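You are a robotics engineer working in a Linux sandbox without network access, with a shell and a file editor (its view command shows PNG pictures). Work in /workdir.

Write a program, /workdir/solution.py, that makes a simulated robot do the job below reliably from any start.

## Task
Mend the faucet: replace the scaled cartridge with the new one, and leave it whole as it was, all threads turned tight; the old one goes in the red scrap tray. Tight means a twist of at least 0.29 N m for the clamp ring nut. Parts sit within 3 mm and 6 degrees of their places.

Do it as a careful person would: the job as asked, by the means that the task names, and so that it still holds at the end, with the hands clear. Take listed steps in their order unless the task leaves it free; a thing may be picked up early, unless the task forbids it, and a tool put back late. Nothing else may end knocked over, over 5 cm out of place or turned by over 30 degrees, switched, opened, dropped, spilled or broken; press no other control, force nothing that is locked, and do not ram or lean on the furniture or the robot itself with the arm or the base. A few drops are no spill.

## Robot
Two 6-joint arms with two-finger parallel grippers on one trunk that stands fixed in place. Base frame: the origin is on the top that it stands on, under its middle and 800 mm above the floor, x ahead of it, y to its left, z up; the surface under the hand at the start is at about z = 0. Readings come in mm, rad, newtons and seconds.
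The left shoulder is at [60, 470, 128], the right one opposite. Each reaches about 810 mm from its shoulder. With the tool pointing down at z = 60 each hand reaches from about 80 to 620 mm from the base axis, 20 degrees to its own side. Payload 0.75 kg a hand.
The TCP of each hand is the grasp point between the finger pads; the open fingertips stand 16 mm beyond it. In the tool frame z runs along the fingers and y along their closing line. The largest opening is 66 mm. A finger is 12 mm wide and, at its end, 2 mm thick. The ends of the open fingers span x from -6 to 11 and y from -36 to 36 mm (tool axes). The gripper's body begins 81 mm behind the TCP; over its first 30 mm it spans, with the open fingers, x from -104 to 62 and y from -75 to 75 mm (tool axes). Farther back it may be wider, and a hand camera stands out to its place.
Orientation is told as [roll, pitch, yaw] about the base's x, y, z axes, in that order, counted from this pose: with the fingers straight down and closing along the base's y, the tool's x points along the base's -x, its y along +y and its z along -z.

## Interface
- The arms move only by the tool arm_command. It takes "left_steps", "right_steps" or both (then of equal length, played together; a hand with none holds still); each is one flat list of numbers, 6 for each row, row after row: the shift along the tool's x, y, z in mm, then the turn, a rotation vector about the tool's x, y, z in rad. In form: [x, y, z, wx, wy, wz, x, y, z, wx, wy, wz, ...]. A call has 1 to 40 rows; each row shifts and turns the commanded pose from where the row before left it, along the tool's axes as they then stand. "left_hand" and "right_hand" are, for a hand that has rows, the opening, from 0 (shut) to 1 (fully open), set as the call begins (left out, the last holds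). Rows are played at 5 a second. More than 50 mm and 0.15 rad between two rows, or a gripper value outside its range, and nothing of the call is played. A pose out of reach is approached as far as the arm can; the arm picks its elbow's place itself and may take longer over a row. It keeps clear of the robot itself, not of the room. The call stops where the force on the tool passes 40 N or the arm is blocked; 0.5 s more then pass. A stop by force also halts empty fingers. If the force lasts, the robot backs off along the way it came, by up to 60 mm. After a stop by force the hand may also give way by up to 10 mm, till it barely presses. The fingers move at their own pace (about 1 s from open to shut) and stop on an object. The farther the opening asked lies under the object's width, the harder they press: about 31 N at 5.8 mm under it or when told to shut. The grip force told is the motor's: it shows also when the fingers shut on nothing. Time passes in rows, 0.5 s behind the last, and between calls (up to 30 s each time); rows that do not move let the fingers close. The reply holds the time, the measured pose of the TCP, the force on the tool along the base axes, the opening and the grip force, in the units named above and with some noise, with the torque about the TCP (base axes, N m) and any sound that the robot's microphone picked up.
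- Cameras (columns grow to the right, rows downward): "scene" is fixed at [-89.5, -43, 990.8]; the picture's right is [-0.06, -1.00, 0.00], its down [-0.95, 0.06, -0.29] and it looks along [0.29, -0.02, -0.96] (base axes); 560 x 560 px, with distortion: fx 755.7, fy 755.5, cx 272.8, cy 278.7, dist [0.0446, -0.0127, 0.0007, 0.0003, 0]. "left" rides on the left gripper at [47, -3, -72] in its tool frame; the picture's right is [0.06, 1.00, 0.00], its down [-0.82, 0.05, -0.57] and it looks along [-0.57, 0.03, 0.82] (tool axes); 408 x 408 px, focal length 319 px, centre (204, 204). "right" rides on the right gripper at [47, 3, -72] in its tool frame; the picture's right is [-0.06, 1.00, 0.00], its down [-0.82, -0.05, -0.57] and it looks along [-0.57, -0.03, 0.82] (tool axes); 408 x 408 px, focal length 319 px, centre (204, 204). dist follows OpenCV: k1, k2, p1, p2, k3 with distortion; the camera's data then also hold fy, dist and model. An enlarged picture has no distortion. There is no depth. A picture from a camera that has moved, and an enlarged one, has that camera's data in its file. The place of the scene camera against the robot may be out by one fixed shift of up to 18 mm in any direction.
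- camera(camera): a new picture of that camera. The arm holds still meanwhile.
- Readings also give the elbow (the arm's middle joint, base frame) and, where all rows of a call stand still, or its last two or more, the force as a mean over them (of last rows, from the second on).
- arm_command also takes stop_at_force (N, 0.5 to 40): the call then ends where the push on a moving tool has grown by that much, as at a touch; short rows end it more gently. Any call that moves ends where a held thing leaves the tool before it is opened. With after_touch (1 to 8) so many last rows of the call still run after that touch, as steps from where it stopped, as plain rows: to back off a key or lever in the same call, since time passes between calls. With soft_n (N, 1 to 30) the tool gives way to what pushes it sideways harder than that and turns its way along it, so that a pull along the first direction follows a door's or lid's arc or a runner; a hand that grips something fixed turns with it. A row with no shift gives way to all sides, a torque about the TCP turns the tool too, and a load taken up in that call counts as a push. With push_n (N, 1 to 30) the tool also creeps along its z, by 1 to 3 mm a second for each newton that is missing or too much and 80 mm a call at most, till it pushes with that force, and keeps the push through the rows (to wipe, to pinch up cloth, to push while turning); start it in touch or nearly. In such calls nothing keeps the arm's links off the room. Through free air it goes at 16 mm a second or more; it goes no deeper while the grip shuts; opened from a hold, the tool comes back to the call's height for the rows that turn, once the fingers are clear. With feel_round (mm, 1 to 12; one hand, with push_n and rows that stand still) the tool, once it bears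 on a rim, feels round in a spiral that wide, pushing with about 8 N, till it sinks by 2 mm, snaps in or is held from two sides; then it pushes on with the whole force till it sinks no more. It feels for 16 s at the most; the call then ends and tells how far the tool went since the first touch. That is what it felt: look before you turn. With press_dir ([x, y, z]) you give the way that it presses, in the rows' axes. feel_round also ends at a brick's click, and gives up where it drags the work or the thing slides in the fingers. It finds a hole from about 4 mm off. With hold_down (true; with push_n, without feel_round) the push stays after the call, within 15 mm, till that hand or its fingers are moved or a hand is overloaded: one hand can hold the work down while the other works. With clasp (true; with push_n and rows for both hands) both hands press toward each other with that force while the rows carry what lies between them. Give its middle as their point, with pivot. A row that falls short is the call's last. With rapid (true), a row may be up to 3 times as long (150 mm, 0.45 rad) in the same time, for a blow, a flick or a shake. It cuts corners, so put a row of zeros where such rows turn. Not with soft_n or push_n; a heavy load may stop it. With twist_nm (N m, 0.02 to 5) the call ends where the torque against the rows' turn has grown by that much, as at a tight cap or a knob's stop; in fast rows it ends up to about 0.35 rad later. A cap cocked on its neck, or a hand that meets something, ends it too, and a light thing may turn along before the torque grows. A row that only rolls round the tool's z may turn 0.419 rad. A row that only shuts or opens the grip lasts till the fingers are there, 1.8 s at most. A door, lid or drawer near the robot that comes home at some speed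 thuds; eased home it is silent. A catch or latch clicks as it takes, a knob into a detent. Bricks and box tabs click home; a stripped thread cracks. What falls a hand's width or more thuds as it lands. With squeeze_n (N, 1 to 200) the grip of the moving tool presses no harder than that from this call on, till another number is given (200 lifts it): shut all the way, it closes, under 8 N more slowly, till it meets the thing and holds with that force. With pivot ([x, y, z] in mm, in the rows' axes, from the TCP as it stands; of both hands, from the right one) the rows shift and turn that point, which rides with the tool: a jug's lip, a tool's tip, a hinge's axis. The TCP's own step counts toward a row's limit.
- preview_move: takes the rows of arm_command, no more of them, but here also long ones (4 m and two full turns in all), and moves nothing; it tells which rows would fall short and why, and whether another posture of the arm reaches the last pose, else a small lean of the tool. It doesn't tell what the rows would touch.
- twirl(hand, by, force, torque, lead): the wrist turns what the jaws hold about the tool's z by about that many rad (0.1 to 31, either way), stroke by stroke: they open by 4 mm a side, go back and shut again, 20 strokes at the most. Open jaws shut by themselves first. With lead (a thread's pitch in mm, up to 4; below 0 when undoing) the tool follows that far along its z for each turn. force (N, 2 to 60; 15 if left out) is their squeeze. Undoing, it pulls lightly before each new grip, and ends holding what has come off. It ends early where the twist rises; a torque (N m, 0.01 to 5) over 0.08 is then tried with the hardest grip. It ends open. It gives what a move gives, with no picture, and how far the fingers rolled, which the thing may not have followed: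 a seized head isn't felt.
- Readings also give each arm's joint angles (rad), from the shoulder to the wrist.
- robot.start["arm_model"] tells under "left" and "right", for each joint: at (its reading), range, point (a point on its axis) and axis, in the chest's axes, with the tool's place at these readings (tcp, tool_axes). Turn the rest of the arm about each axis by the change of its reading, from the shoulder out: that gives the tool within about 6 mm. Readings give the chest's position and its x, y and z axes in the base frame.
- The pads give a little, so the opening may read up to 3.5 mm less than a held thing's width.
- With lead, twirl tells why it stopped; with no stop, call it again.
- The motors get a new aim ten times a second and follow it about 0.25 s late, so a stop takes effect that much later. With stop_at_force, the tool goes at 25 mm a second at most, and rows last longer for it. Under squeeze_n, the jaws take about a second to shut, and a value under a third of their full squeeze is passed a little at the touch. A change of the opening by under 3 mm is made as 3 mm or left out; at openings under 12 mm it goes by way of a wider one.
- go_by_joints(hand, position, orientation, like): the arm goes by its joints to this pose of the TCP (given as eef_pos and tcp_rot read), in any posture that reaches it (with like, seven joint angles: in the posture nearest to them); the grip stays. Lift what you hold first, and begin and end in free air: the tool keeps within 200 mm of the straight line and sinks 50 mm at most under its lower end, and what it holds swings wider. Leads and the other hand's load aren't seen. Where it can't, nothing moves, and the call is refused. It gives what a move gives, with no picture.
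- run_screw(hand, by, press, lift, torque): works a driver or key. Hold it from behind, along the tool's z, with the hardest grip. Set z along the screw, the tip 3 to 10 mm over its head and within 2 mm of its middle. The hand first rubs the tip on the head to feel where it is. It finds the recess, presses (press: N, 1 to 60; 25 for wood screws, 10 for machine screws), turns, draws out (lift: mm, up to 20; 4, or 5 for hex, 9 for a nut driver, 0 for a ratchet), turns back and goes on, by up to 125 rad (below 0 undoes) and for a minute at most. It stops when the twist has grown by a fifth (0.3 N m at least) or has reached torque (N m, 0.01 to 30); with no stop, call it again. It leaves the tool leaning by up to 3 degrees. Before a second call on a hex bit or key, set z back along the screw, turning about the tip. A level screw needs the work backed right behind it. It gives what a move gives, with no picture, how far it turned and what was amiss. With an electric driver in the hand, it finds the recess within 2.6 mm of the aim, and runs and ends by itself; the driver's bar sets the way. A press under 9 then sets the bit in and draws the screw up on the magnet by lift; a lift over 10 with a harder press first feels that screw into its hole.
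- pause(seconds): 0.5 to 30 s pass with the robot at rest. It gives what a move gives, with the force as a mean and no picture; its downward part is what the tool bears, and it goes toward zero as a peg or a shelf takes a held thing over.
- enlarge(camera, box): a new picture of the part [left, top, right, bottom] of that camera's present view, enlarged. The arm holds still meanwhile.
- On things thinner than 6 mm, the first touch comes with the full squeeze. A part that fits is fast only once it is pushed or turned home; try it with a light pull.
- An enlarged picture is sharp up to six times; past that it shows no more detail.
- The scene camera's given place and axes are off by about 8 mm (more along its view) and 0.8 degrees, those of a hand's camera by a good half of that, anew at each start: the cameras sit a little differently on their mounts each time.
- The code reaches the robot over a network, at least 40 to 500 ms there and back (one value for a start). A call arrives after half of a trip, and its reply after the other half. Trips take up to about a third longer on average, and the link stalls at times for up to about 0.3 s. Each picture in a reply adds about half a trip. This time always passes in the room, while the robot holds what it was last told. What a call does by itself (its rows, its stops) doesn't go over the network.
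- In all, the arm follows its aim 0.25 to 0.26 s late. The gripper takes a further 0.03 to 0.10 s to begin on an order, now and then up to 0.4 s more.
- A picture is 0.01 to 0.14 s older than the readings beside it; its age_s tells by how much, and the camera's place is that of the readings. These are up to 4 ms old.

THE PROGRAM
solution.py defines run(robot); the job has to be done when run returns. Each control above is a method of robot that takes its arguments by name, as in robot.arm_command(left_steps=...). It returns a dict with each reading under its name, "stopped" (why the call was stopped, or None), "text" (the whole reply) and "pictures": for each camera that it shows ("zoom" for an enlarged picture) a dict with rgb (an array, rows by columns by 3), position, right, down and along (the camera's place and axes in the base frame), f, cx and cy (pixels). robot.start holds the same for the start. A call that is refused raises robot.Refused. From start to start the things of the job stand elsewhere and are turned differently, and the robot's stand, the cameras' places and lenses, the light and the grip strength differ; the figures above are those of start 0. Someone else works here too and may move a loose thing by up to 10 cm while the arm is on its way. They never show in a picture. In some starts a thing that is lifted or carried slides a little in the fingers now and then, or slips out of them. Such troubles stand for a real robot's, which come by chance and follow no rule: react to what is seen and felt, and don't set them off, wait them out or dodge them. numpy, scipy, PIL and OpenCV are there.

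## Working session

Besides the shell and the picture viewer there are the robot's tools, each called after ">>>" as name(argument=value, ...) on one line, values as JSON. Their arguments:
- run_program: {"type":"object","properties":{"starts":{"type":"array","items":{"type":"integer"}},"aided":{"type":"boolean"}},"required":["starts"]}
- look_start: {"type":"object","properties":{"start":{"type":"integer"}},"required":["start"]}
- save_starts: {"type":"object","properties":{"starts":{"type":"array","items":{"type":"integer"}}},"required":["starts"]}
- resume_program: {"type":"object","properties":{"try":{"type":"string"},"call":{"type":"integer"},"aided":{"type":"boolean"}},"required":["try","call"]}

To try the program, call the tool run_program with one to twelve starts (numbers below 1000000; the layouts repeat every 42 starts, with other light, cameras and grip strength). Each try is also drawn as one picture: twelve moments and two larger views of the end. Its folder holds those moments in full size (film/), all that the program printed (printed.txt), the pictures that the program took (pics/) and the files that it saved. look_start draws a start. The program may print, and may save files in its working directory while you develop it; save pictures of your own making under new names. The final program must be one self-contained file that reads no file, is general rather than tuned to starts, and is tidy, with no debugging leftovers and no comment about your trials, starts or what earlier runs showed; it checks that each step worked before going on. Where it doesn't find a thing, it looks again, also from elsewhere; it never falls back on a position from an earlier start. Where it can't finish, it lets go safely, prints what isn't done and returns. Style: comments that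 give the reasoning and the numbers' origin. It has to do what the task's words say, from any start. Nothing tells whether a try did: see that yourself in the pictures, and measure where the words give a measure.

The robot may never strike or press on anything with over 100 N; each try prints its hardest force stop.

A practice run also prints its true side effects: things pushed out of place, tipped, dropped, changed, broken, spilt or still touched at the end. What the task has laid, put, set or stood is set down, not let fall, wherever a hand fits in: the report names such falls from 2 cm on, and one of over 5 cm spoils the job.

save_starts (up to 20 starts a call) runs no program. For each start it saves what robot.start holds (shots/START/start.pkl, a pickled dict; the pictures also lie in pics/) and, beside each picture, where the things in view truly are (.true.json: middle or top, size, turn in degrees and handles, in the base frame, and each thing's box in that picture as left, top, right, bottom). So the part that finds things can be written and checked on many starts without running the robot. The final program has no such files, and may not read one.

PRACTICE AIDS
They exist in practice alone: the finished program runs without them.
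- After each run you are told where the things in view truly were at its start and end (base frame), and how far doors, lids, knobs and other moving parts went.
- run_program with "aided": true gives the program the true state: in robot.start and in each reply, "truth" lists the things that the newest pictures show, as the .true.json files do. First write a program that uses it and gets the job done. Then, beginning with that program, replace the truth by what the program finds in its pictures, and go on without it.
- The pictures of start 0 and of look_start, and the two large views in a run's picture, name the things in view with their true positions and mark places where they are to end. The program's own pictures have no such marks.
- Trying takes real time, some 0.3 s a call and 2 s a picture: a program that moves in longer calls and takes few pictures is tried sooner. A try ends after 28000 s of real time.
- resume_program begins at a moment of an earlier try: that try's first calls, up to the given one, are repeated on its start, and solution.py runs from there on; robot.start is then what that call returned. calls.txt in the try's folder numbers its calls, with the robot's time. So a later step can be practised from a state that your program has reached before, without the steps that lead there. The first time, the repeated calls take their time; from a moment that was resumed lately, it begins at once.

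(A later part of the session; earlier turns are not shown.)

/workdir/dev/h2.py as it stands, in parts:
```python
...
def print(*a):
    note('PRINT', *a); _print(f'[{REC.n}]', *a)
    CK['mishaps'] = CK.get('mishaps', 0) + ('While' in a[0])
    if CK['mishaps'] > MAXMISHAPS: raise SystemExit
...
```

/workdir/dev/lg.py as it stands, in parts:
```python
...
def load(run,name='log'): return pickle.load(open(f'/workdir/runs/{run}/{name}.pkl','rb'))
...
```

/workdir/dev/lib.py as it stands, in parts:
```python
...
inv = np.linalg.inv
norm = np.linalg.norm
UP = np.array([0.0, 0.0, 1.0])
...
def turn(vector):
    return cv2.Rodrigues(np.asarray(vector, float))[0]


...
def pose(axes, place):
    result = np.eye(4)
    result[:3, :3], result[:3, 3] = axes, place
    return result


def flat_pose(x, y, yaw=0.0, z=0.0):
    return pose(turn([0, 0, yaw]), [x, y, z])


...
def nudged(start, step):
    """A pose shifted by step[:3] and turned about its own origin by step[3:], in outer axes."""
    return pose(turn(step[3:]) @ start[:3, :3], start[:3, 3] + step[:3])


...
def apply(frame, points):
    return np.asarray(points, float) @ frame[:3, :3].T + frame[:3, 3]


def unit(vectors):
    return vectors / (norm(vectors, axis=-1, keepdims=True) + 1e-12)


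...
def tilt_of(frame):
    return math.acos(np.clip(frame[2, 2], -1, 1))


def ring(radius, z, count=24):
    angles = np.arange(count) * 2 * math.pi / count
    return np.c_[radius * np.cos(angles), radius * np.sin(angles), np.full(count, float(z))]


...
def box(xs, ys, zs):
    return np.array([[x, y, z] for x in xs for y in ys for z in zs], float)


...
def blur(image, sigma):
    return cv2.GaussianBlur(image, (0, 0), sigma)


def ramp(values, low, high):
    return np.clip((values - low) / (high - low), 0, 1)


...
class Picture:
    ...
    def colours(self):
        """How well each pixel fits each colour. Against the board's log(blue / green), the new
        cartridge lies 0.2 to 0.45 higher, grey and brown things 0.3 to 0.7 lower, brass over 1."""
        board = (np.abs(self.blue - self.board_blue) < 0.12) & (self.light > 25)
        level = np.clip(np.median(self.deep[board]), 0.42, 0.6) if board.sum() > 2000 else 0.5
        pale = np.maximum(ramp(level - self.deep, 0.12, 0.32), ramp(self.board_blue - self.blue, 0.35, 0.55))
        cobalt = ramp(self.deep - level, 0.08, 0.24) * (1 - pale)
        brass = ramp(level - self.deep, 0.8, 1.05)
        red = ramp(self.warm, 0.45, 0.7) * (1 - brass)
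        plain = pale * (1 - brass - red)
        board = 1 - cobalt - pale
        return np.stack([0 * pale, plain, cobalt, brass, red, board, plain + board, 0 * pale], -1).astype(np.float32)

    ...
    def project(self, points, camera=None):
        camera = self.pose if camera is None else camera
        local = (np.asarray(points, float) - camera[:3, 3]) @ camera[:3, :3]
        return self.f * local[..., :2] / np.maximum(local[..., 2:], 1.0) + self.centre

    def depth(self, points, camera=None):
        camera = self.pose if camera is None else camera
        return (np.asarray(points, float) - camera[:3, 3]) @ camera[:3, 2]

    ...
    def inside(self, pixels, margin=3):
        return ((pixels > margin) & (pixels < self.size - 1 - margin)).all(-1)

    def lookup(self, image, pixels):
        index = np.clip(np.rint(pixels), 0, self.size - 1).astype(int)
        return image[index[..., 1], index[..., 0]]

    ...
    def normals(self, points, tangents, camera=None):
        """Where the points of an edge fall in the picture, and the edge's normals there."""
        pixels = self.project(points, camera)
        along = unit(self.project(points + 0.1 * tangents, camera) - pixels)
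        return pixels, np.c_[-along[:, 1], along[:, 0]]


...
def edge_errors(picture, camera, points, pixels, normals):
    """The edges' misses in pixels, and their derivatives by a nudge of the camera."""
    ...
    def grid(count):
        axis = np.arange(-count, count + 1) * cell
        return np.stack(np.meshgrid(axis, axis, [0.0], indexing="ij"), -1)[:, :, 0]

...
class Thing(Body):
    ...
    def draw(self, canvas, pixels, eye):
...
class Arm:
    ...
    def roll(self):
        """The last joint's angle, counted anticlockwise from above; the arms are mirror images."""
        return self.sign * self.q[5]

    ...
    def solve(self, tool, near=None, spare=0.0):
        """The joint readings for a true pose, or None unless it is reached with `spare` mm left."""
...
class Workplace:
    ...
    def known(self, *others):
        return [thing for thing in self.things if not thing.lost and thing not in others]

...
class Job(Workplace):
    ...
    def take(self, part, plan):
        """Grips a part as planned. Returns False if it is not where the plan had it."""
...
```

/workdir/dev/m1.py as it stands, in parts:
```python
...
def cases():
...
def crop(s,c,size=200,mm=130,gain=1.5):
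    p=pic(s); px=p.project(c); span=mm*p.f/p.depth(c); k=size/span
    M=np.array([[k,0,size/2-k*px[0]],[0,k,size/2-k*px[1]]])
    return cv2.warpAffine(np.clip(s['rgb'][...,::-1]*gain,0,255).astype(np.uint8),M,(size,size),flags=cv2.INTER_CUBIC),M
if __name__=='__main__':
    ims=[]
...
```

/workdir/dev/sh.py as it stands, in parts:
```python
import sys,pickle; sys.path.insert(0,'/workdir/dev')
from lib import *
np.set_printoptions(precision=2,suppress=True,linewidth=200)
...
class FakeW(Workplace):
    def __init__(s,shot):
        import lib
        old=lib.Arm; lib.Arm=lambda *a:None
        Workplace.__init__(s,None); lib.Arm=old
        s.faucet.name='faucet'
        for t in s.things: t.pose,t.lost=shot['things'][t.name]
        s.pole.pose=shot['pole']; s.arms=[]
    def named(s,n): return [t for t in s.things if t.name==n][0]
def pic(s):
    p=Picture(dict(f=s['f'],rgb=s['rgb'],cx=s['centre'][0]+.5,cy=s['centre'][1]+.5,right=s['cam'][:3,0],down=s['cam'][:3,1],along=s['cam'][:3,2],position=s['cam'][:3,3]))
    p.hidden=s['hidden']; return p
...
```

View /workdir/dev/a.png

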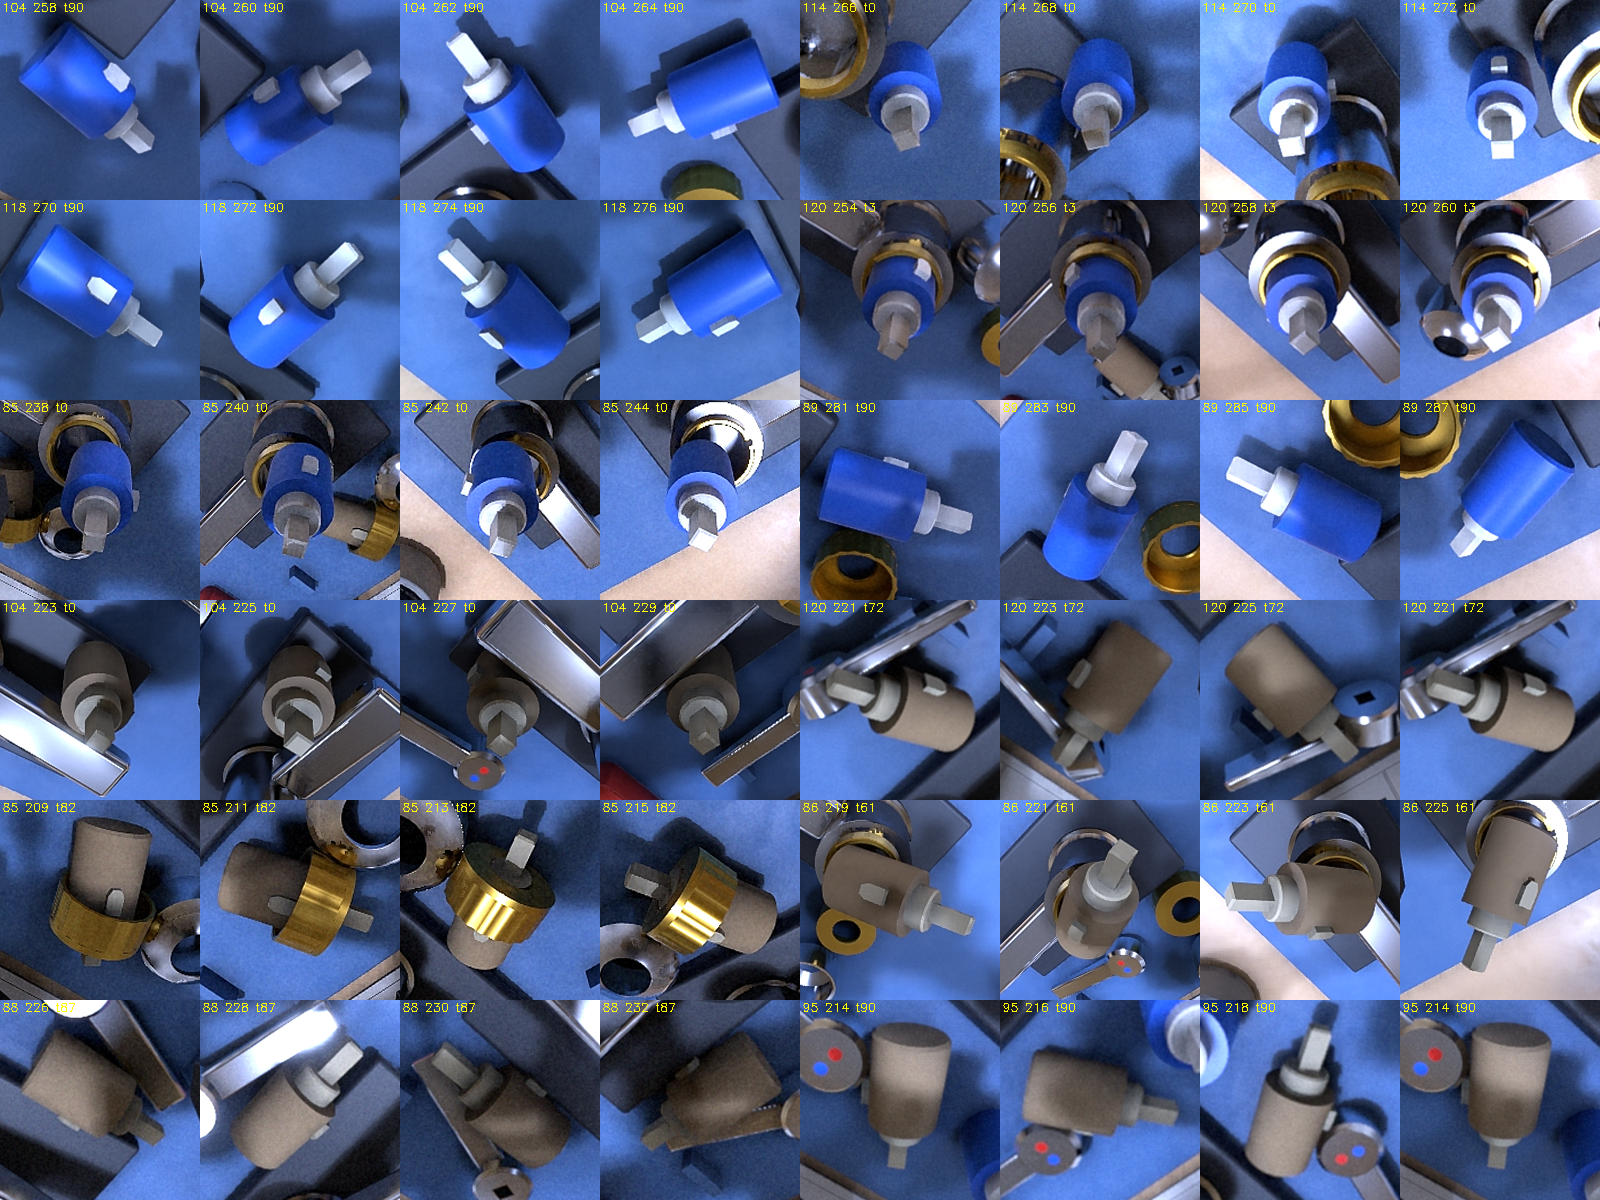

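```bash
cd /workdir/dev; cp -r src src_v1; cp lib.py lib1.py; sed -i 's/^from lib import \*/from lib1 import */; s/import lib$/import lib1 as lib/' sh.py
cat > p2.py <<'P'
from m1 import *
import time
def lathe(*profile, count=32):
    return [ring(radius, z, count) for radius, z in profile]
def frames(*sections):
    return [np.array([[x, y, z], [-x, y, z], [-x, -y, z], [x, -y, z]], float) for x, y, z in sections]
def bar(*sections):
    """sections across y, toward -y: (y, half width, bottom, top)"""
    rings = [np.array([[w, y, b], [w, y, t], [-w, y, t], [-w, y, b]], float) for y, w, b, t in sections]
    return [rings[0] * 0 + rings[0].mean(0)] + rings + [rings[-1] * 0 + rings[-1].mean(0)]

class Mesh:
    def __init__(self, hulls):
        rings = [(np.array(a), np.array(b)) for hull in hulls for a, b in zip(hull, hull[1:])]
        self.faces = np.vstack([np.stack([a, np.roll(a, -1, 0), np.roll(b, -1, 0), b], 1) for a, b in rings])
        self.normals = unit(np.cross(self.faces[:, 2] - self.faces[:, 0], self.faces[:, 3] - self.faces[:, 1]))
        sides = collections.defaultdict(list)
        for i, face in enumerate(self.faces.round(3)):
            for a, b in zip(face, np.roll(face, -1, 0)):
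                if norm(b - a) > 0:
                    sides[tuple(sorted([tuple(a), tuple(b)]))].append(i)
        rows = []
        for ends, faces in sides.items():
            a, b = np.array(ends)
            count = max(1, round(norm(b - a) / 3))
            rows += [np.r_[a + (b - a) * (i + 0.5) / count, (b - a) / count, faces[0], faces[-1]] for i in range(count)]
        rows = np.array(rows)
        self.points, self.steps, self.sides = rows[:, :3], rows[:, 3:6], rows[:, 6:].astype(int)
        self.sharp = (self.normals[self.sides].prod(1).sum(1) < 0.85) | (self.sides[:, 0] == self.sides[:, 1])

    def edges(self, eye, index=False):
        heights = ((eye - self.faces[:, 0]) * self.normals).sum(1)
        front = heights > 0
        count = front[self.sides].sum(1)
        shown = np.flatnonzero((count == 1) | (self.sharp & (count == 2)))
        corners, rays = self.faces[front] - eye, self.points[shown] - eye
        walls = unit(np.cross(np.roll(corners, -1, 1), corners))
        hidden = rays @ self.normals[front].T + heights[front] < -0.35
        for k in range(4):
            hidden &= rays @ walls[:, k].T >= 0
        shown = shown[~hidden.any(1)]
        return shown if index else (self.points[shown], self.steps[shown])

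GEO = dict(
 cart=dict(r=17.4, h=44.5, rc=11.1, hc=54, s=4.5, hs=74, lw=4.0, l0=24.5, l1=35, lr=20.8),
 nut=dict(r=24.3, rt=24.7, h=22, ri=21.5, hi=18, rh=11.5),
 dome=dict(r=27.5, h=25, rt=15.5, ht=36, ri=25, hi=24, hj=34),
 handle=dict(r=18, h=19, rt=15, ht=22, w0=8, b0=11, t0=18, w1=7, b1=20, t1=27, L=85, s=4.5, rd=3, xd=5),
 tray=dict(x=50, y=55, h=28, w=3, f=4))
def m_cart(r, h, rc, hc, s, hs, lw, l0, l1, lr):
    return [lathe((0, 0), (r, 0), (r, h), (rc, h), (rc, hc), (0, hc)), frames((s, s, hc), (s, s, hs), (0, 0, hs)), bar((-r + .3, lw, l0, l1), (-lr, lw, l0, l1))[1:]]
def m_nut(r, rt, h, ri, hi, rh):
    return [lathe((r, 0), (rt, h), (rh, h), (rh, hi), (ri, hi), (ri, 0), (r, 0))]
def m_dome(r, h, rt, ht, ri, hi, hj):
    return [lathe((r, 0), (r, h), (rt, ht), (rt, hj), (ri, hi), (ri, 0), (r, 0))]
def m_handle(r, h, rt, ht, w0, b0, t0, w1, b1, t1, L, s, rd, xd):
    return [lathe((0, 0), (r, 0), (r, h), (rt, ht), (0, ht)), bar((-16, w0, b0, t0), (-L, w1, b1, t1))[1:], frames((0, 0, -.1), (s, s, -.1))] + \
           [[c + [x, 0, 0] for c in lathe((rd, ht + .1), (0, ht + .1), count=8)] for x in (-xd, xd)]
def m_tray(x, y, h, w, f):
    return [frames((0, 0, 0), (x, y, 0), (x, y, h), (x - w, y - w, h), (x - w, y - w, f), (0, 0, f))]
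def kind(name): return 'cart' if 'cartridge' in name else 'nut' if 'nut' in name else 'dome' if 'dome' in name else 'tray' if 'tray' in name else 'handle'
def mesh_of(k, **o): return Mesh(globals()['m_' + k](**{**GEO[k], **o}))
def show(s, c, mesh, T, mm=100, size=200, txt='', p=None):
    im, M = crop(s, c, size, mm); p = p or pic(s)
    if T is not None:
        pts, _ = mesh.edges(apply(inv(T), p.pose[:3, 3]))
        for q in p.project(apply(T, pts)) @ M[:, :2].T + M[:, 2]: cv2.circle(im, tuple(np.rint(np.clip(q, -999, 999) * 16).astype(int)), 12, (0, 255, 0), -1, cv2.LINE_AA, 4)
    cv2.putText(im, txt, (2, 11), 0, 0.4, (0, 255, 255)); return im

def tensor(p, sigma=0.8, floor=12):
    image = blur(np.log(p.rgb + floor), sigma)
    dx, dy = (cv2.Sobel(image, -1, *d, scale=1 / 8) for d in ((1, 0), (0, 1)))
    return np.stack([(dx * dx).sum(2), (dx * dy).sum(2), (dy * dy).sum(2)], -1), dx, dy
if __name__ == '__main__':
    ims = []
    for run, tag, nm, g, c, t, S in cases():
        if (run, tag.split()[1]) in (('85', 'dome'), ('96', 'dome'), ('118', 'handle'), ('89', 'new'), ('88', 'scaled'), ('104', 'scaled')) and tag[0] == 'l':
            s = g[1]; p = pic(s); J, dx, dy = tensor(p); m = np.sqrt(J[..., 0] + J[..., 2])
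            print(run, np.percentile(m, [25, 50, 75, 90]))
            e = cv2.Canny((dx * 1000).astype(np.int16), (dy * 1000).astype(np.int16), 20, 20, L2gradient=True) > 0
            ims += [draw(p), cv2.cvtColor((e * ramp(m, 0.03, 0.12) * 255).astype(np.uint8), 8)]
    grid(ims, 4)
P
python3 p2.py
```

```text
104 [0.01 0.02 0.05 0.21]
118 [0.02 0.03 0.06 0.15]
85 [0.02 0.04 0.08 0.19]
88 [0.02 0.04 0.09 0.21]
89 [0.01 0.03 0.05 0.16]
96 [0.01 0.01 0.04 0.15]
```

View /workdir/dev/a.png

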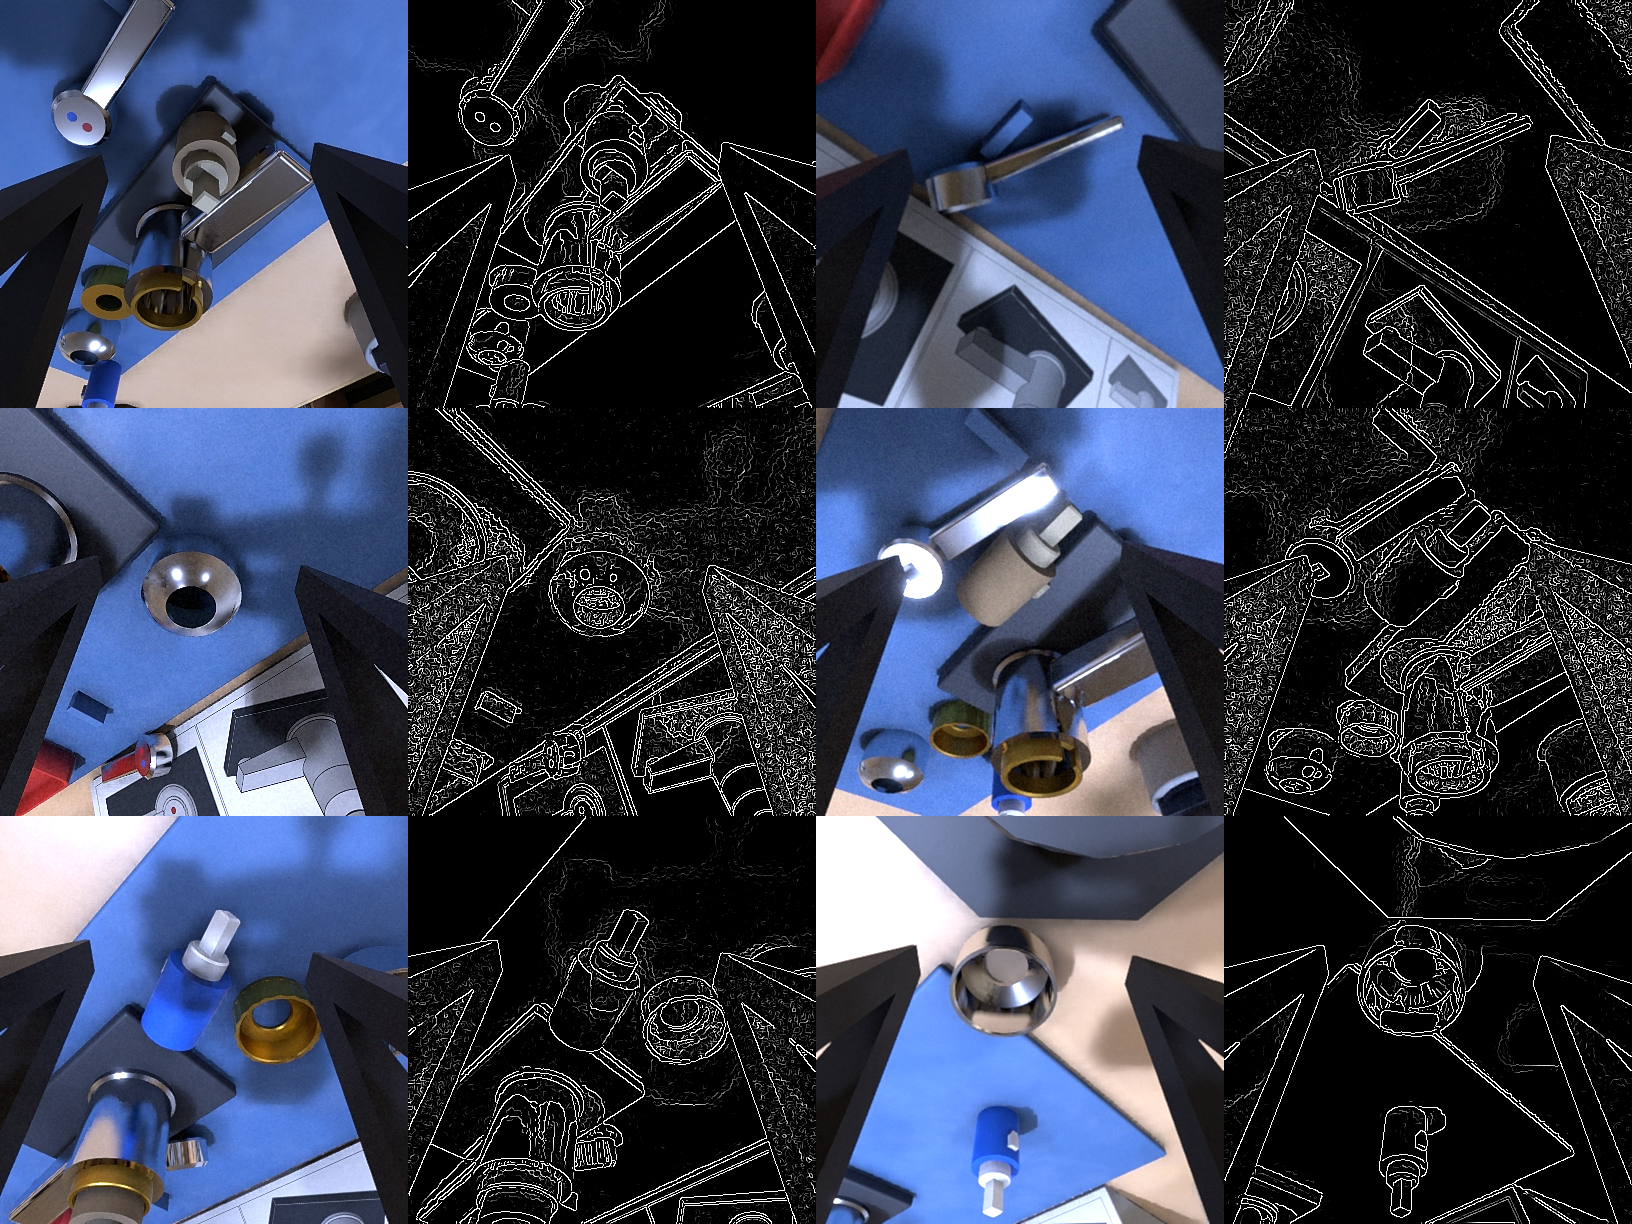

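```bash
cd /workdir/dev; python3 - <<'P'
from p2 import *
seen=set()
for run, tag, nm, g, c, t, S in cases():
    if run in seen or tag[0]!='l': continue
    seen.add(run); p=pic(g[0]); im=blur(p.rgb,0.8)
    dx,dy=(cv2.Sobel(im,-1,*d,scale=1/8) for d in ((1,0),(0,1))); m=np.sqrt((dx*dx+dy*dy).sum(2)); L=im.mean(2)
    print(run,[round(float(np.percentile(m[(L>a)&(L<=b)],35)),2) if ((L>a)&(L<=b)).sum()>2000 else None for a,b in ((0,15),(15,25),(25,40),(40,60),(60,90),(90,130),(130,200))])
P
cat > p3.py <<'P'
from p2 import *
BINS = 12
class Sight:
    def __init__(self, picture, bodies=()):
        self.picture, self.bodies = picture, bodies
        image = blur(np.log(picture.rgb + FLOOR), 0.8)
        dx, dy = (cv2.Sobel(image, -1, *order, scale=1 / 8) for order in ((1, 0), (0, 1)))
        level, skew = (dx * dx - dy * dy).sum(2), 2 * (dx * dy).sum(2)
        level, skew = blur(level, 0.7), blur(skew, 0.7)
        strength, angle = np.hypot(level, skew) ** 0.5, np.arctan2(skew, level) / 2
        grain = max(np.percentile(strength[picture.hidden == 0], 30), GRAIN)
        ridge = cv2.Canny(*((2e4 * strength * f(angle)).astype(np.int16) for f in (np.cos, np.sin)), 1, 1, L2gradient=True) > 0
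        strength = ramp(strength / grain, T0, T1) * (ridge & (picture.hidden == 0))
        self.lines = np.array([strength * ramp(np.cos(2 * (angle - math.pi * i / BINS)), A0, A1) for i in range(BINS)], np.float32)
        self.cache = {}

    def near_lines(self, reach):
        reach = max(1, round(reach))
        if reach not in self.cache:
            disc = cv2.getStructuringElement(cv2.MORPH_ELLIPSE, (2 * reach + 1,) * 2)
            stack = np.array([blur(cv2.dilate(lines, disc), 0.5 * reach) for lines in self.lines])
            self.cache[reach] = stack - CHANCE * stack.mean(0)
        return self.cache[reach]

    def edges(self, thing, where):
        picture = self.picture
        points, steps = thing.mesh.edges(apply(inv(where), picture.pose[:3, 3]))
        points = apply(where, points)
        pixels, bins, normals, lengths = self.trace(points, steps @ where[:3, :3].T)
        shown = picture.inside(pixels) & (picture.lookup(picture.hidden, pixels) == 0) & (picture.depth(points) > 20)
        for body in self.bodies:
            shown &= ~hides(body, points, picture.pose[:3, 3])
        return points[shown], pixels[shown], bins[shown], normals[shown], lengths[shown]

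    def trace(self, points, steps):
        pixels = self.picture.project(points)
        along = self.picture.project(points + steps) - pixels
        normals = unit(along[..., ::-1] * [-1, 1])
        bins = np.rint(np.arctan2(normals[..., 1], normals[..., 0]) / math.pi * BINS).astype(int) % BINS
        return pixels, bins, normals, norm(along, axis=-1) * self.picture.depth(points) / self.picture.f

    def sample(self, stack, bins, pixels):
        size = self.picture.size
        return sample(stack.reshape(-1, size), np.clip(pixels, 0, size - 1) + bins[:, None, None] * [0, size])
FLOOR, GRAIN, T0, T1, A0, A1, CHANCE = 40, 0.006, 2.0, 6.0, 0.55, 0.9, 1.0

def hides(body, points, eye):
    hidden = np.zeros(len(points), bool)
    to_body = inv(body.pose); points, eye = apply(to_body, points), apply(to_body, eye)
    for planes in body.planes:
        near, far = points @ planes[:, :3].T + planes[:, 3] + 0.5, planes[:, :3] @ eye + planes[:, 3] + 0.5
        shares = near / (near - far + 1e-9)
        hidden |= np.where(near > far, shares, 0).max(1, initial=0) < np.where(near > far, 1, shares).min(1, initial=1)
    return hidden

def quality_of(thing, sights, where):
    hits, total = 0.0, 60.0
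    for sight in sights:
        points, pixels, bins, _, lengths = sight.edges(thing, where)
        if len(points):
            hits += lengths @ sight.sample(sight.near_lines(1), bins, pixels[:, None])[:, 0]
            total += lengths.sum()
    return hits / total

FREE = np.diag([5, 5, 5, 0.2, 0.2, 0.2])
def fit_pose(thing, sights, start, freedoms=FREE, reaches=(5, 4, 3, 2, 1.5, 1, 1)):
    to_middle = pose(np.eye(3), thing.middle)
    amounts, where = np.zeros(len(freedoms)), start
    for reach in reaches:
        matrix, pull, middle = np.eye(len(amounts)), -amounts, apply(where, thing.middle)
        for sight in sights:
            picture = sight.picture
            points, pixels, bins, normals, lengths = sight.edges(thing, where)
            if len(points) == 0: continue
            span = max(1.5, reach * picture.f / picture.depth(middle))
            steps = np.arange(-round(3 * span), round(3 * span) + 1) / 2
            profile = sight.sample(sight.lines, bins, pixels[:, None] + steps[None, :, None] * normals[:, None]) * np.exp(-(steps / span * 1.5) ** 2 / 2)
            found = steps[profile.argmax(1)]
            profile *= np.abs(steps - found[:, None]) < 1.1
            found = profile @ steps / (profile.sum(1) + 1e-9)
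            weights = profile.max(1) * lengths / span ** 2
            push = -edge_errors(picture, picture.pose, points, pixels, normals)[1][:, :3]
            slopes = np.c_[push, np.cross(points - middle, push)] @ freedoms.T
            matrix += (slopes.T * weights) @ slopes
            pull = pull + (slopes.T * weights) @ found
        amounts = amounts + np.linalg.solve(matrix, pull)
        where = nudged(start @ to_middle, amounts @ freedoms) @ inv(to_middle)
    return where, quality_of(thing, sights, where)

def sphere(count):
    z = np.linspace(-1, 1, count); angles = np.arange(count) * math.pi * (3 - 5 ** 0.5)
    return np.c_[np.sqrt(1 - z * z) * np.cos(angles), np.sqrt(1 - z * z) * np.sin(angles), z]
LOOKS = sphere(200)
def prepare(thing):
    k = kind(thing.name); thing.mesh = mesh_of(k); rows = []
    for look in LOOKS:
        points, steps = thing.mesh.edges(thing.middle + 200 * look)
        total = np.cumsum(norm(np.cross(steps, look), axis=1))
        pick = np.searchsorted(total, (np.arange(NP) + 0.5) / NP * total[-1])
        rows.append([points[pick] - thing.middle, steps[pick]])
    thing.sketches = np.array(rows)
    def stand(axis): return turn(unit(np.cross(UP, axis) + [1e-9, 0, 0]) * math.acos(np.clip(axis[2], -1, 1)))
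    if k == 'handle': thing.turns = np.array([turn([0, 0, a]) @ turn([p, 0, 0]) @ turn([0, r, 0]) for a in np.radians(np.arange(0, 360, 10)) for p in (-0.25, 0, 0.29, 0.58) for r in np.radians(np.arange(0, 360, 30))])
    elif k == 'tray': thing.turns = np.array([turn([0, 0, a]) for a in np.radians(np.arange(-90, 90, 5))])
    else: thing.turns = np.array([stand(axis) for axis in sphere(300 if k == 'cart' else 150)])
    thing.heights = -((np.vstack(thing.solids) - thing.middle) @ thing.turns[:, 2].T).min(0)
NP = 48
CELLS = box(*[np.arange(-10, 11, 4)] * 3)
def hunt(thing, sights, blocks):
    """blocks: middles of 24 mm cubes for the point under the thing's middle."""
    results = []
    for block in blocks:
        middles = block + np.outer(thing.heights, UP)
        scores = np.zeros((len(middles), len(CELLS)), np.float32)
        for sight in sights:
            picture = sight.picture
            if picture.depth(block) < 60 or not picture.inside(picture.project(middles[0])): continue
            looks = np.einsum('ni,nij->nj', picture.pose[:3, 3] - middles, thing.turns)
            points, steps = np.einsum('nkpj,nij->knpi', thing.sketches[(looks @ LOOKS.T).argmax(1)], thing.turns, optimize=True)
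            pixels, bins, _, _ = sight.trace(points + middles[:, None], steps)
            shifts = picture.project(middles[0] + CELLS) - picture.project(middles[0])
            stack = sight.near_lines(RC * picture.f / picture.depth(middles[0]))
            strides = np.array([1, picture.size])
            index = np.rint(np.clip(pixels, 0, picture.size - 1)) @ strides + bins * picture.size ** 2
            index, shifts = index.astype(np.int32), (np.rint(shifts) @ strides).astype(np.int32)
            for column in index.T:
                scores += stack.take(column[:, None] + shifts, mode='wrap')
        for turn_, cell in zip(*np.unravel_index(np.argsort(-scores.ravel())[:0:1] if False else np.argpartition(-scores.ravel(), 20)[:20], scores.shape)):
            results.append((scores[turn_, cell] / NP / len(sights), pose(thing.turns[turn_], middles[turn_] + CELLS[cell] - thing.turns[turn_] @ thing.middle)))
    results.sort(key=lambda r: -r[0]); kept = []
    for score, where in results:
        if all(norm(apply(where, thing.middle) - apply(o, thing.middle)) > 8 or where[:3, 2] @ o[:3, 2] < 0.9 or (kind(thing.name) == 'handle' and where[:3, 1] @ o[:3, 1] < 0.9) for _, o in kept): kept.append((score, where))
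        if len(kept) == KEEP: break
    return kept
RC, KEEP = 2.0, 20
def blocks_near(c, R):
    g = np.arange(-R, R + 1, 24.); b = box(c[0] + g, c[1] + g, [11])
    up = box(c[0] + g, c[1] + g, [35, 59, 83, 107, 131]); up = up[(np.abs(up[:, 0]) < 40) & (up[:, 1] < 40) & (up[:, 1] > np.where(up[:, 2] < 90, -120, -40))]
    return np.vstack([b, up])
def world(g, nm):
    W = FakeW(g[0]); th = W.named(nm)
    return W, th, [b for b in W.known(th)] + [W.rest]
if __name__ == '__main__':
    prepared = {}; out = {}; rng = np.random.default_rng(0)
    for run, tag, nm, g, c, t, S in cases():
        if len(sys.argv) > 1 and sys.argv[1] not in tag: continue
        W, th, bodies = world(g, nm)
        if nm not in prepared: prepare(th); prepared[nm] = th
        th = prepared[nm]; t0 = time.time()
        sights = [Sight(pic(s), bodies) for s in g]
        hs = hunt(th, sights, blocks_near(c + rng.uniform(-12, 12, 3), 24)); t1 = time.time()
        fits = [(*fit_pose(th, sights, w), i, sc) for i, (sc, w) in enumerate(hs)]; fits.sort(key=lambda f: -f[1])
        w, q, i, sc = fits[0]; m = apply(w, th.middle)
        other = [f for f in fits if norm(apply(f[0], th.middle) - m) > 8 or f[0][:3, 2] @ w[:3, 2] < 0.9]
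        out[run, tag] = w
        print(f"{run:>3} {tag[:12]:12} q{q:.2f} next {other[0][1] if other else 0:.2f} rank {i} sc{sc:.2f} d{(m - c).round(1)} tilt {tilt_of(w) * 57.3:.0f}/{t['tilt']} {t1 - t0:.1f}s {time.time() - t1:.1f}s")
    pickle.dump(out, open('fits_%s.pkl' % (sys.argv[1] if len(sys.argv) > 1 else 'all'), 'wb'))
P
OMP_NUM_THREADS=1 python3 p3.py dome & OMP_NUM_THREADS=1 python3 p3.py handle > o1.txt; wait; cat o1.txt
```

```text
104 [0.5, 0.57, 0.91, 1.03, 1.09, 0.65, 0.64]
114 [0.96, 0.85, 2.94, 1.32, 2.46, 1.02, 1.44]
118 [0.97, 1.64, 1.75, 1.96, 1.12, 2.21, 1.07]
120 [0.73, 0.78, 2.1, 2.39, 1.14, 0.85, 0.98]
85 [0.54, 0.74, 0.97, 0.88, 0.82, 0.85, 2.13]
86 [1.32, 1.3, 2.43, 1.64, 1.69, 1.37, 1.37]
88 [1.57, 1.51, 2.55, 2.14, 2.49, 1.63, 1.68]
89 [1.12, 1.08, 2.11, 1.18, 1.7, 1.13, 1.09]
92 [1.18, 1.41, 2.09, 1.35, 1.66, 1.42, 1.33]
93 [0.49, 0.54, 1.91, 0.7, 1.48, 0.64, 0.74]
95 [1.18, 1.14, 1.33, 1.66, 1.59, 1.58, 2.71]
96 [0.83, 0.72, 2.56, 1.21, 1.76, 0.82, 0.85]
104 look dome co q0.14 next 0.13 rank 9 sc0.15 d[ 16.3 -31.7   2.1] tilt 71/19 0.4s 1.0s
114 look dome co q0.31 next 0.22 rank 0 sc0.34 d[-1.   0.3  0.6] tilt 10/9 0.8s 1.0s
118 look dome co q0.37 next 0.31 rank 0 sc0.36 d[-1.2 -0.6  0.7] tilt 161/161 0.4s 1.1s
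120 look dome co q0.28 next 0.23 rank 0 sc0.31 d[-0.3 -1.7 -0.4] tilt 32/23 0.3s 1.0s
 85 look dome co q0.32 next 0.16 rank 4 sc0.27 d[-0.8  0.8  0.5] tilt 1/0 0.3s 1.0s
 86 look dome co q0.44 next 0.30 rank 0 sc0.43 d[-0.2  1.  -0.9] tilt 180/180 0.4s 1.1s
 88 look dome co q0.32 next 0.24 rank 0 sc0.42 d[-1.   0.4  0.8] tilt 1/0 0.4s 1.1s
 89 look dome co q0.40 next 0.32 rank 0 sc0.41 d[-0.8 -0.2 -0.1] tilt 180/180 0.4s 1.0s
 92 look dome co q0.32 next 0.31 rank 0 sc0.39 d[ 1.5  3.2 12.1] tilt 15/164 0.4s 1.2s
 93 look dome co q0.39 next 0.32 rank 1 sc0.30 d[ 0.1 -1.3 -0.2] tilt 179/180 0.5s 1.0s
 95 look dome co q0.35 next 0.30 rank 0 sc0.43 d[-2.7 -0.4  0.7] tilt 180/180 0.4s 0.9s
 96 look dome co q0.30 next 0.26 rank 0 sc0.38 d[-1.4 -0.   1. ] tilt 177/177 0.3s 0.7s
104 look handle  q0.44 next 0.28 rank 0 sc0.44 d[ 0.6 -0.1  0.3] tilt 2/1 2.0s 0.8s
114 look handle  q0.43 next 0.27 rank 2 sc0.36 d[ 0.5 -0.8 -0.5] tilt 2/0 1.8s 0.8s
118 look handle  q0.39 next 0.28 rank 0 sc0.42 d[-0.2 -2.   1.1] tilt 120/123 1.8s 0.8s
120 look handle  q0.37 next 0.37 rank 18 sc0.27 d[45.1 36.8 -9.3] tilt 58/90 1.7s 0.8s
 85 look handle  q0.37 next 0.25 rank 9 sc0.33 d[ 0.3 -0.5 -0.2] tilt 64/65 1.8s 0.8s
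 86 look handle  q0.43 next 0.27 rank 0 sc0.39 d[-0.5 -0.5  0.3] tilt 15/16 2.5s 1.1s
 88 look handle  q0.39 next 0.32 rank 2 sc0.32 d[-0.6 -1.4  0. ] tilt 175/177 2.5s 1.0s
 89 look handle  q0.34 next 0.31 rank 2 sc0.34 d[ 0.3  0.7 -2.2] tilt 23/34 5.8s 1.0s
 92 look handle  q0.39 next 0.31 rank 0 sc0.44 d[-0.5 -1.   1.9] tilt 174/177 2.4s 1.0s
 93 look handle  q0.44 next 0.31 rank 0 sc0.45 d[ 0.8 -1.2 -0.6] tilt 17/16 1.9s 0.8s
 95 look handle  q0.39 next 0.30 rank 0 sc0.41 d[2.1 2.3 2.3] tilt 2/0 2.1s 0.8s
 96 look handle  q0.44 next 0.29 rank 0 sc0.49 d[-0.2 -0.7 -0.6] tilt 2/0 2.7s 1.1s
```

```bash
cd /workdir/dev; export OMP_NUM_THREADS=1; (python3 p3.py clamp > o1.txt; python3 p3.py scaled >> o1.txt) & python3 p3.py new > o2.txt; wait; cat o1.txt o2.txt | cut -c1-90
cat > g1.py <<'P'
from p3 import *
import p3, glob
p3.FLOOR=60; p3.GRAIN=0.004
fits={}
for f in glob.glob('fits_*.pkl'): fits.update(pickle.load(open(f,'rb')))
K=sys.argv[1]; data=[]
for run, tag, nm, g, c, t, S in cases():
    if kind(nm)!=K or (run,tag) not in fits: continue
    W, th, bodies = world(g, nm); w=fits[run,tag]
    if norm(apply(w,th.middle)-c)>4.5 or abs(tilt_of(w)*57.3-t['tilt'])>6: continue
    data.append([th,[Sight(pic(s),bodies) for s in g],w,g,c,run,tag])
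    if K=='cart':
        th.mesh=mesh_of(K); data[-1][2]=max((fit_pose(th,data[-1][1],w@flat_pose(0,0,a),reaches=(2,1.5,1)) for a in np.radians(np.arange(0,360,15))),key=lambda r:r[1])[0]
def total(refit=False,**o):
    m=mesh_of(K,**o); q=[]
    for d in data:
        d[0].mesh=m
        if refit: d[2],x=fit_pose(d[0],d[1],d[2],reaches=(2,1.5,1,1))
        else: x=quality_of(d[0],d[1],d[2])
        q.append(x)
    return np.mean(q)
print(K,len(data),total(True))
for it,step in enumerate((1.0,0.6,0.4,0.25)):
    for k in GEO[K]:
        vs=GEO[K][k]+step*np.arange(-3,4)*(1 if it==0 else 0.6); qs=np.array([total(**{k:v}) for v in vs]); w=np.maximum(qs-qs.max()+0.3*np.ptp(qs),1e-9)
        GEO[K][k]=round(float(vs@w/w.sum()),2)
    print(round(total(True),3),GEO[K])
pickle.dump((GEO[K],{(d[5],d[6]):d[2] for d in data}),open(f'geo_{K}.pkl','wb'))
ims=[show(s,d[4],d[0].mesh,d[2],mm=120 if K=='handle' else 85,size=260) for d in data[::max(1,len(data)//3)][:3] for s in d[3][:2]]
grid(ims,6,f'g_{K}.png')
P
(python3 g1.py dome; python3 g1.py nut; python3 g1.py handle) > o1.txt & python3 g1.py cart > o2.txt; wait; cat o1.txt o2.txt; python3 -c "
import cv2,numpy as np
cv2.imwrite('a.png',np.vstack([cv2.imread(f'g_{k}.png') for k in ('dome','nut','handle','cart')]))"
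```

```text
104 look clamp r q0.52 next 0.18 rank 0 sc0.51 d[-1.   0.6  0.8] tilt 0/0 0.5s 1.3s
114 look clamp r q0.50 next 0.40 rank 0 sc0.32 d[-0.4  2.8  0.9] tilt 90/90 0.5s 1.1s
118 look clamp r q0.40 next 0.32 rank 0 sc0.40 d[-0.3 -0.   2. ] tilt 125/126 1.4s 1.4s
120 look clamp r q0.53 next 0.14 rank 0 sc0.49 d[-0.8  0.2  1.1] tilt 0/0 0.6s 1.1s
 86 look clamp r q0.55 next 0.21 rank 2 sc0.30 d[-0.8  0.7  0.6] tilt 0/0 0.6s 1.5s
 88 look clamp r q0.44 next 0.38 rank 0 sc0.51 d[-0.9  0.1  1. ] tilt 180/180 0.5s 1.1s
 89 look clamp r q0.48 next 0.43 rank 0 sc0.38 d[ 0.1 -0.9  1.2] tilt 115/116 0.4s 1.0s
 92 look clamp r q0.43 next 0.37 rank 0 sc0.44 d[-0.1  0.2  0.6] tilt 149/152 1.1s 1.0s
 93 look clamp r q0.41 next 0.39 rank 0 sc0.52 d[-1.  -0.4  1.2] tilt 179/180 0.4s 1.0s
 95 look clamp r q0.50 next 0.13 rank 1 sc0.39 d[-0.8  0.   1. ] tilt 0/0 0.4s 0.9s
104 look scaled  q0.50 next 0.17 rank 0 sc0.35 d[-0.3  1.8 -0. ] tilt 0/0 1.6s 0.7s
114 look scaled  q0.44 next 0.36 rank 0 sc0.29 d[ 0.   1.6 -0. ] tilt 0/0 2.6s 0.7s
118 look scaled  q0.39 next 0.38 rank 0 sc0.35 d[-0.1  0.8 -0. ] tilt 0/0 3.0s 0.7s
120 look scaled  q0.42 next 0.29 rank 0 sc0.39 d[0.6 0.  2. ] tilt 71/72 0.5s 0.7s
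 85 look scaled  q0.24 next 0.16 rank 0 sc0.23 d[ 0.6  1.2 -0.6] tilt 82/82 0.6s 0.9s
 86 look scaled  q0.47 next 0.35 rank 0 sc0.31 d[-0.1  0.3 -0.6] tilt 60/61 1.5s 0.7s
 88 look scaled  q0.40 next 0.22 rank 0 sc0.33 d[ 0.8 -0.7  0.5] tilt 87/87 1.4s 0.8s
 89 look scaled  q0.47 next 0.37 rank 9 sc0.30 d[-0.7  1.6 -0.1] tilt 0/0 2.2s 0.5s
 92 look scaled  q0.46 next 0.36 rank 0 sc0.33 d[0.  2.2 2.5] tilt 65/65 0.4s 0.6s
 93 look scaled  q0.48 next 0.17 rank 0 sc0.32 d[-0.8  0.3  0.3] tilt 0/0 1.1s 0.8s
 95 look scaled  q0.39 next 0.26 rank 1 sc0.26 d[0.2 2.5 2.6] tilt 90/90 0.4s 0.6s
104 stand new ca q0.38 next 0.13 rank 0 sc0.35 d[-3.2 -1.7  1. ] tilt 0/0 0.8s 1.2s
104 look new car q0.37 next 0.24 rank 1 sc0.30 d[1.  0.8 0.5] tilt 90/90 0.7s 1.1s
114 stand new ca q0.49 next 0.11 rank 0 sc0.44 d[-2.6  0.5  0.4] tilt 0/0 0.8s 1.2s
114 look new car q0.50 next 0.30 rank 0 sc0.35 d[-2.3  1.1 -0.1] tilt 0/0 1.8s 0.8s
118 stand new ca q0.50 next 0.13 rank 0 sc0.33 d[0.1 1.  0.9] tilt 0/0 0.7s 1.2s
118 look new car q0.40 next 0.38 rank 0 sc0.32 d[ 0.1  0.2 -0.8] tilt 90/90 0.7s 0.9s
120 stand new ca q0.42 next 0.13 rank 0 sc0.36 d[-2.1  1.5  0.7] tilt 1/0 0.6s 0.9s
120 look new car q0.45 next 0.39 rank 0 sc0.38 d[0.8 0.2 0.6] tilt 2/3 2.7s 0.6s
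 85 stand new ca q0.48 next 0.13 rank 0 sc0.41 d[-2.2 -1.2  0.5] tilt 0/0 0.6s 1.0s
 85 look new car q0.41 next 0.41 rank 3 sc0.24 d[  0.4  -1.5 -29.9] tilt 180/0 1.8s 0.6s
 86 stand new ca q0.49 next 0.12 rank 0 sc0.42 d[-0.2 -0.2  0.9] tilt 0/0 0.4s 0.8s
 86 look new car q0.41 next 0.17 rank 0 sc0.36 d[-1.5 -0.4  0.5] tilt 0/0 0.6s 0.7s
 88 stand new ca q0.44 next 0.11 rank 0 sc0.35 d[-1.  -2.1  0.2] tilt 0/0 0.6s 1.0s
 88 look new car q0.44 next 0.39 rank 1 sc0.40 d[-1.6 -0.2  0.5] tilt 3/3 2.8s 0.6s
 89 stand new ca q0.53 next 0.11 rank 0 sc0.40 d[-0.5  0.6  1. ] tilt 0/0 0.6s 1.1s
 89 look new car q0.41 next 0.30 rank 0 sc0.26 d[0.7 0.2 2.3] tilt 90/90 0.7s 0.7s
 92 stand new ca q0.38 next 0.13 rank 0 sc0.35 d[-2.  -1.5 -0.3] tilt 0/0 0.6s 1.0s
 92 look new car q0.37 next 0.14 rank 0 sc0.36 d[-2.1 -1.3 -0.6] tilt 0/0 0.6s 0.7s
 93 stand new ca q0.46 next 0.11 rank 0 sc0.38 d[ 0.6 -2.2  1.6] tilt 0/0 0.6s 1.0s
 93 look new car q0.44 next 0.13 rank 0 sc0.41 d[ 1.2 -0.2  0.2] tilt 0/0 0.6s 0.7s
 95 stand new ca q0.38 next 0.13 rank 0 sc0.35 d[1.  0.8 1.3] tilt 1/0 0.5s 0.8s
 95 look new car q0.40 next 0.16 rank 0 sc0.40 d[1.4 1.1 1.1] tilt 0/0 0.5s 0.5s
 96 stand new ca q0.45 next 0.12 rank 2 sc0.26 d[-1.3 -1.6  1.3] tilt 0/0 0.4s 0.8s
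dome 9 0.3561361799903428
0.463 {'r': 27.79, 'h': 25.74, 'rt': 13.84, 'ht': 36.41, 'ri': 25.24, 'hi': 24.66, 'hj': 32.67}
0.475 {'r': 27.93, 'h': 25.68, 'rt': 13.55, 'ht': 36.19, 'ri': 25.32, 'hi': 25.24, 'hj': 32.71}
0.476 {'r': 27.94, 'h': 25.61, 'rt': 13.57, 'ht': 35.98, 'ri': 25.41, 'hi': 25.62, 'hj': 32.85}
0.477 {'r': 27.95, 'h': 25.51, 'rt': 13.59, 'ht': 35.82, 'ri': 25.46, 'hi': 25.8, 'hj': 32.97}
nut 10 0.4792312242119408
0.502 {'r': 24.15, 'rt': 24.7, 'h': 21.89, 'ri': 22.28, 'hi': 19.96, 'rh': 11.83}
0.521 {'r': 24.58, 'rt': 24.81, 'h': 21.86, 'ri': 22.37, 'hi': 20.61, 'rh': 11.8}
0.522 {'r': 24.6, 'rt': 24.83, 'h': 21.78, 'ri': 22.45, 'hi': 20.84, 'rh': 11.78}
0.522 {'r': 24.62, 'rt': 24.84, 'h': 21.74, 'ri': 22.45, 'hi': 20.89, 'rh': 11.76}
handle 10 0.4132635675104117
0.428 {'r': 17.18, 'h': 17.41, 'rt': 15.0, 'ht': 22.01, 'w0': 8.71, 'b0': 9.89, 't0': 18.28, 'w1': 7.1, 'b1': 20.49, 't1': 26.43, 'L': 83.11, 's': 3.26, 'rd': 2.16, 'xd': 5.02}
0.458 {'r': 17.69, 'h': 17.77, 'rt': 15.01, 'ht': 21.7, 'w0': 8.75, 'b0': 9.61, 't0': 18.55, 'w1': 7.31, 'b1': 20.52, 't1': 26.38, 'L': 83.1, 's': 4.26, 'rd': 3.06, 'xd': 5.02}
0.463 {'r': 17.8, 'h': 17.86, 'rt': 15.05, 'ht': 21.56, 'w0': 8.65, 'b0': 9.43, 't0': 18.53, 'w1': 7.44, 'b1': 20.55, 't1': 26.38, 'L': 83.05, 's': 4.46, 'rd': 3.08, 'xd': 5.03}
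0.464 {'r': 17.85, 'h': 17.82, 'rt': 15.06, 'ht': 21.43, 'w0': 8.6, 'b0': 9.32, 't0': 18.38, 'w1': 7.52, 'b1': 20.52, 't1': 26.44, 'L': 82.93, 's': 4.42, 'rd': 3.09, 'xd': 5.03}
cart 33 0.4736471651548719
0.477 {'r': 17.4, 'h': 44.18, 'rc': 11.1, 'hc': 54.04, 's': 4.5, 'hs': 73.7, 'lw': 3.19, 'l0': 25.98, 'l1': 35.9, 'lr': 20.05}
0.483 {'r': 17.48, 'h': 44.15, 'rc': 11.14, 'hc': 53.94, 's': 4.51, 'hs': 73.64, 'lw': 3.53, 'l0': 26.91, 'l1': 35.61, 'lr': 20.78}
0.485 {'r': 17.49, 'h': 44.08, 'rc': 11.16, 'hc': 53.86, 's': 4.51, 'hs': 73.52, 'lw': 3.56, 'l0': 26.36, 'l1': 36.01, 'lr': 20.87}
0.485 {'r': 17.5, 'h': 44.02, 'rc': 11.17, 'hc': 53.75, 's': 4.51, 'hs': 73.44, 'lw': 3.62, 'l0': 26.52, 'l1': 36.05, 'lr': 20.87}
```

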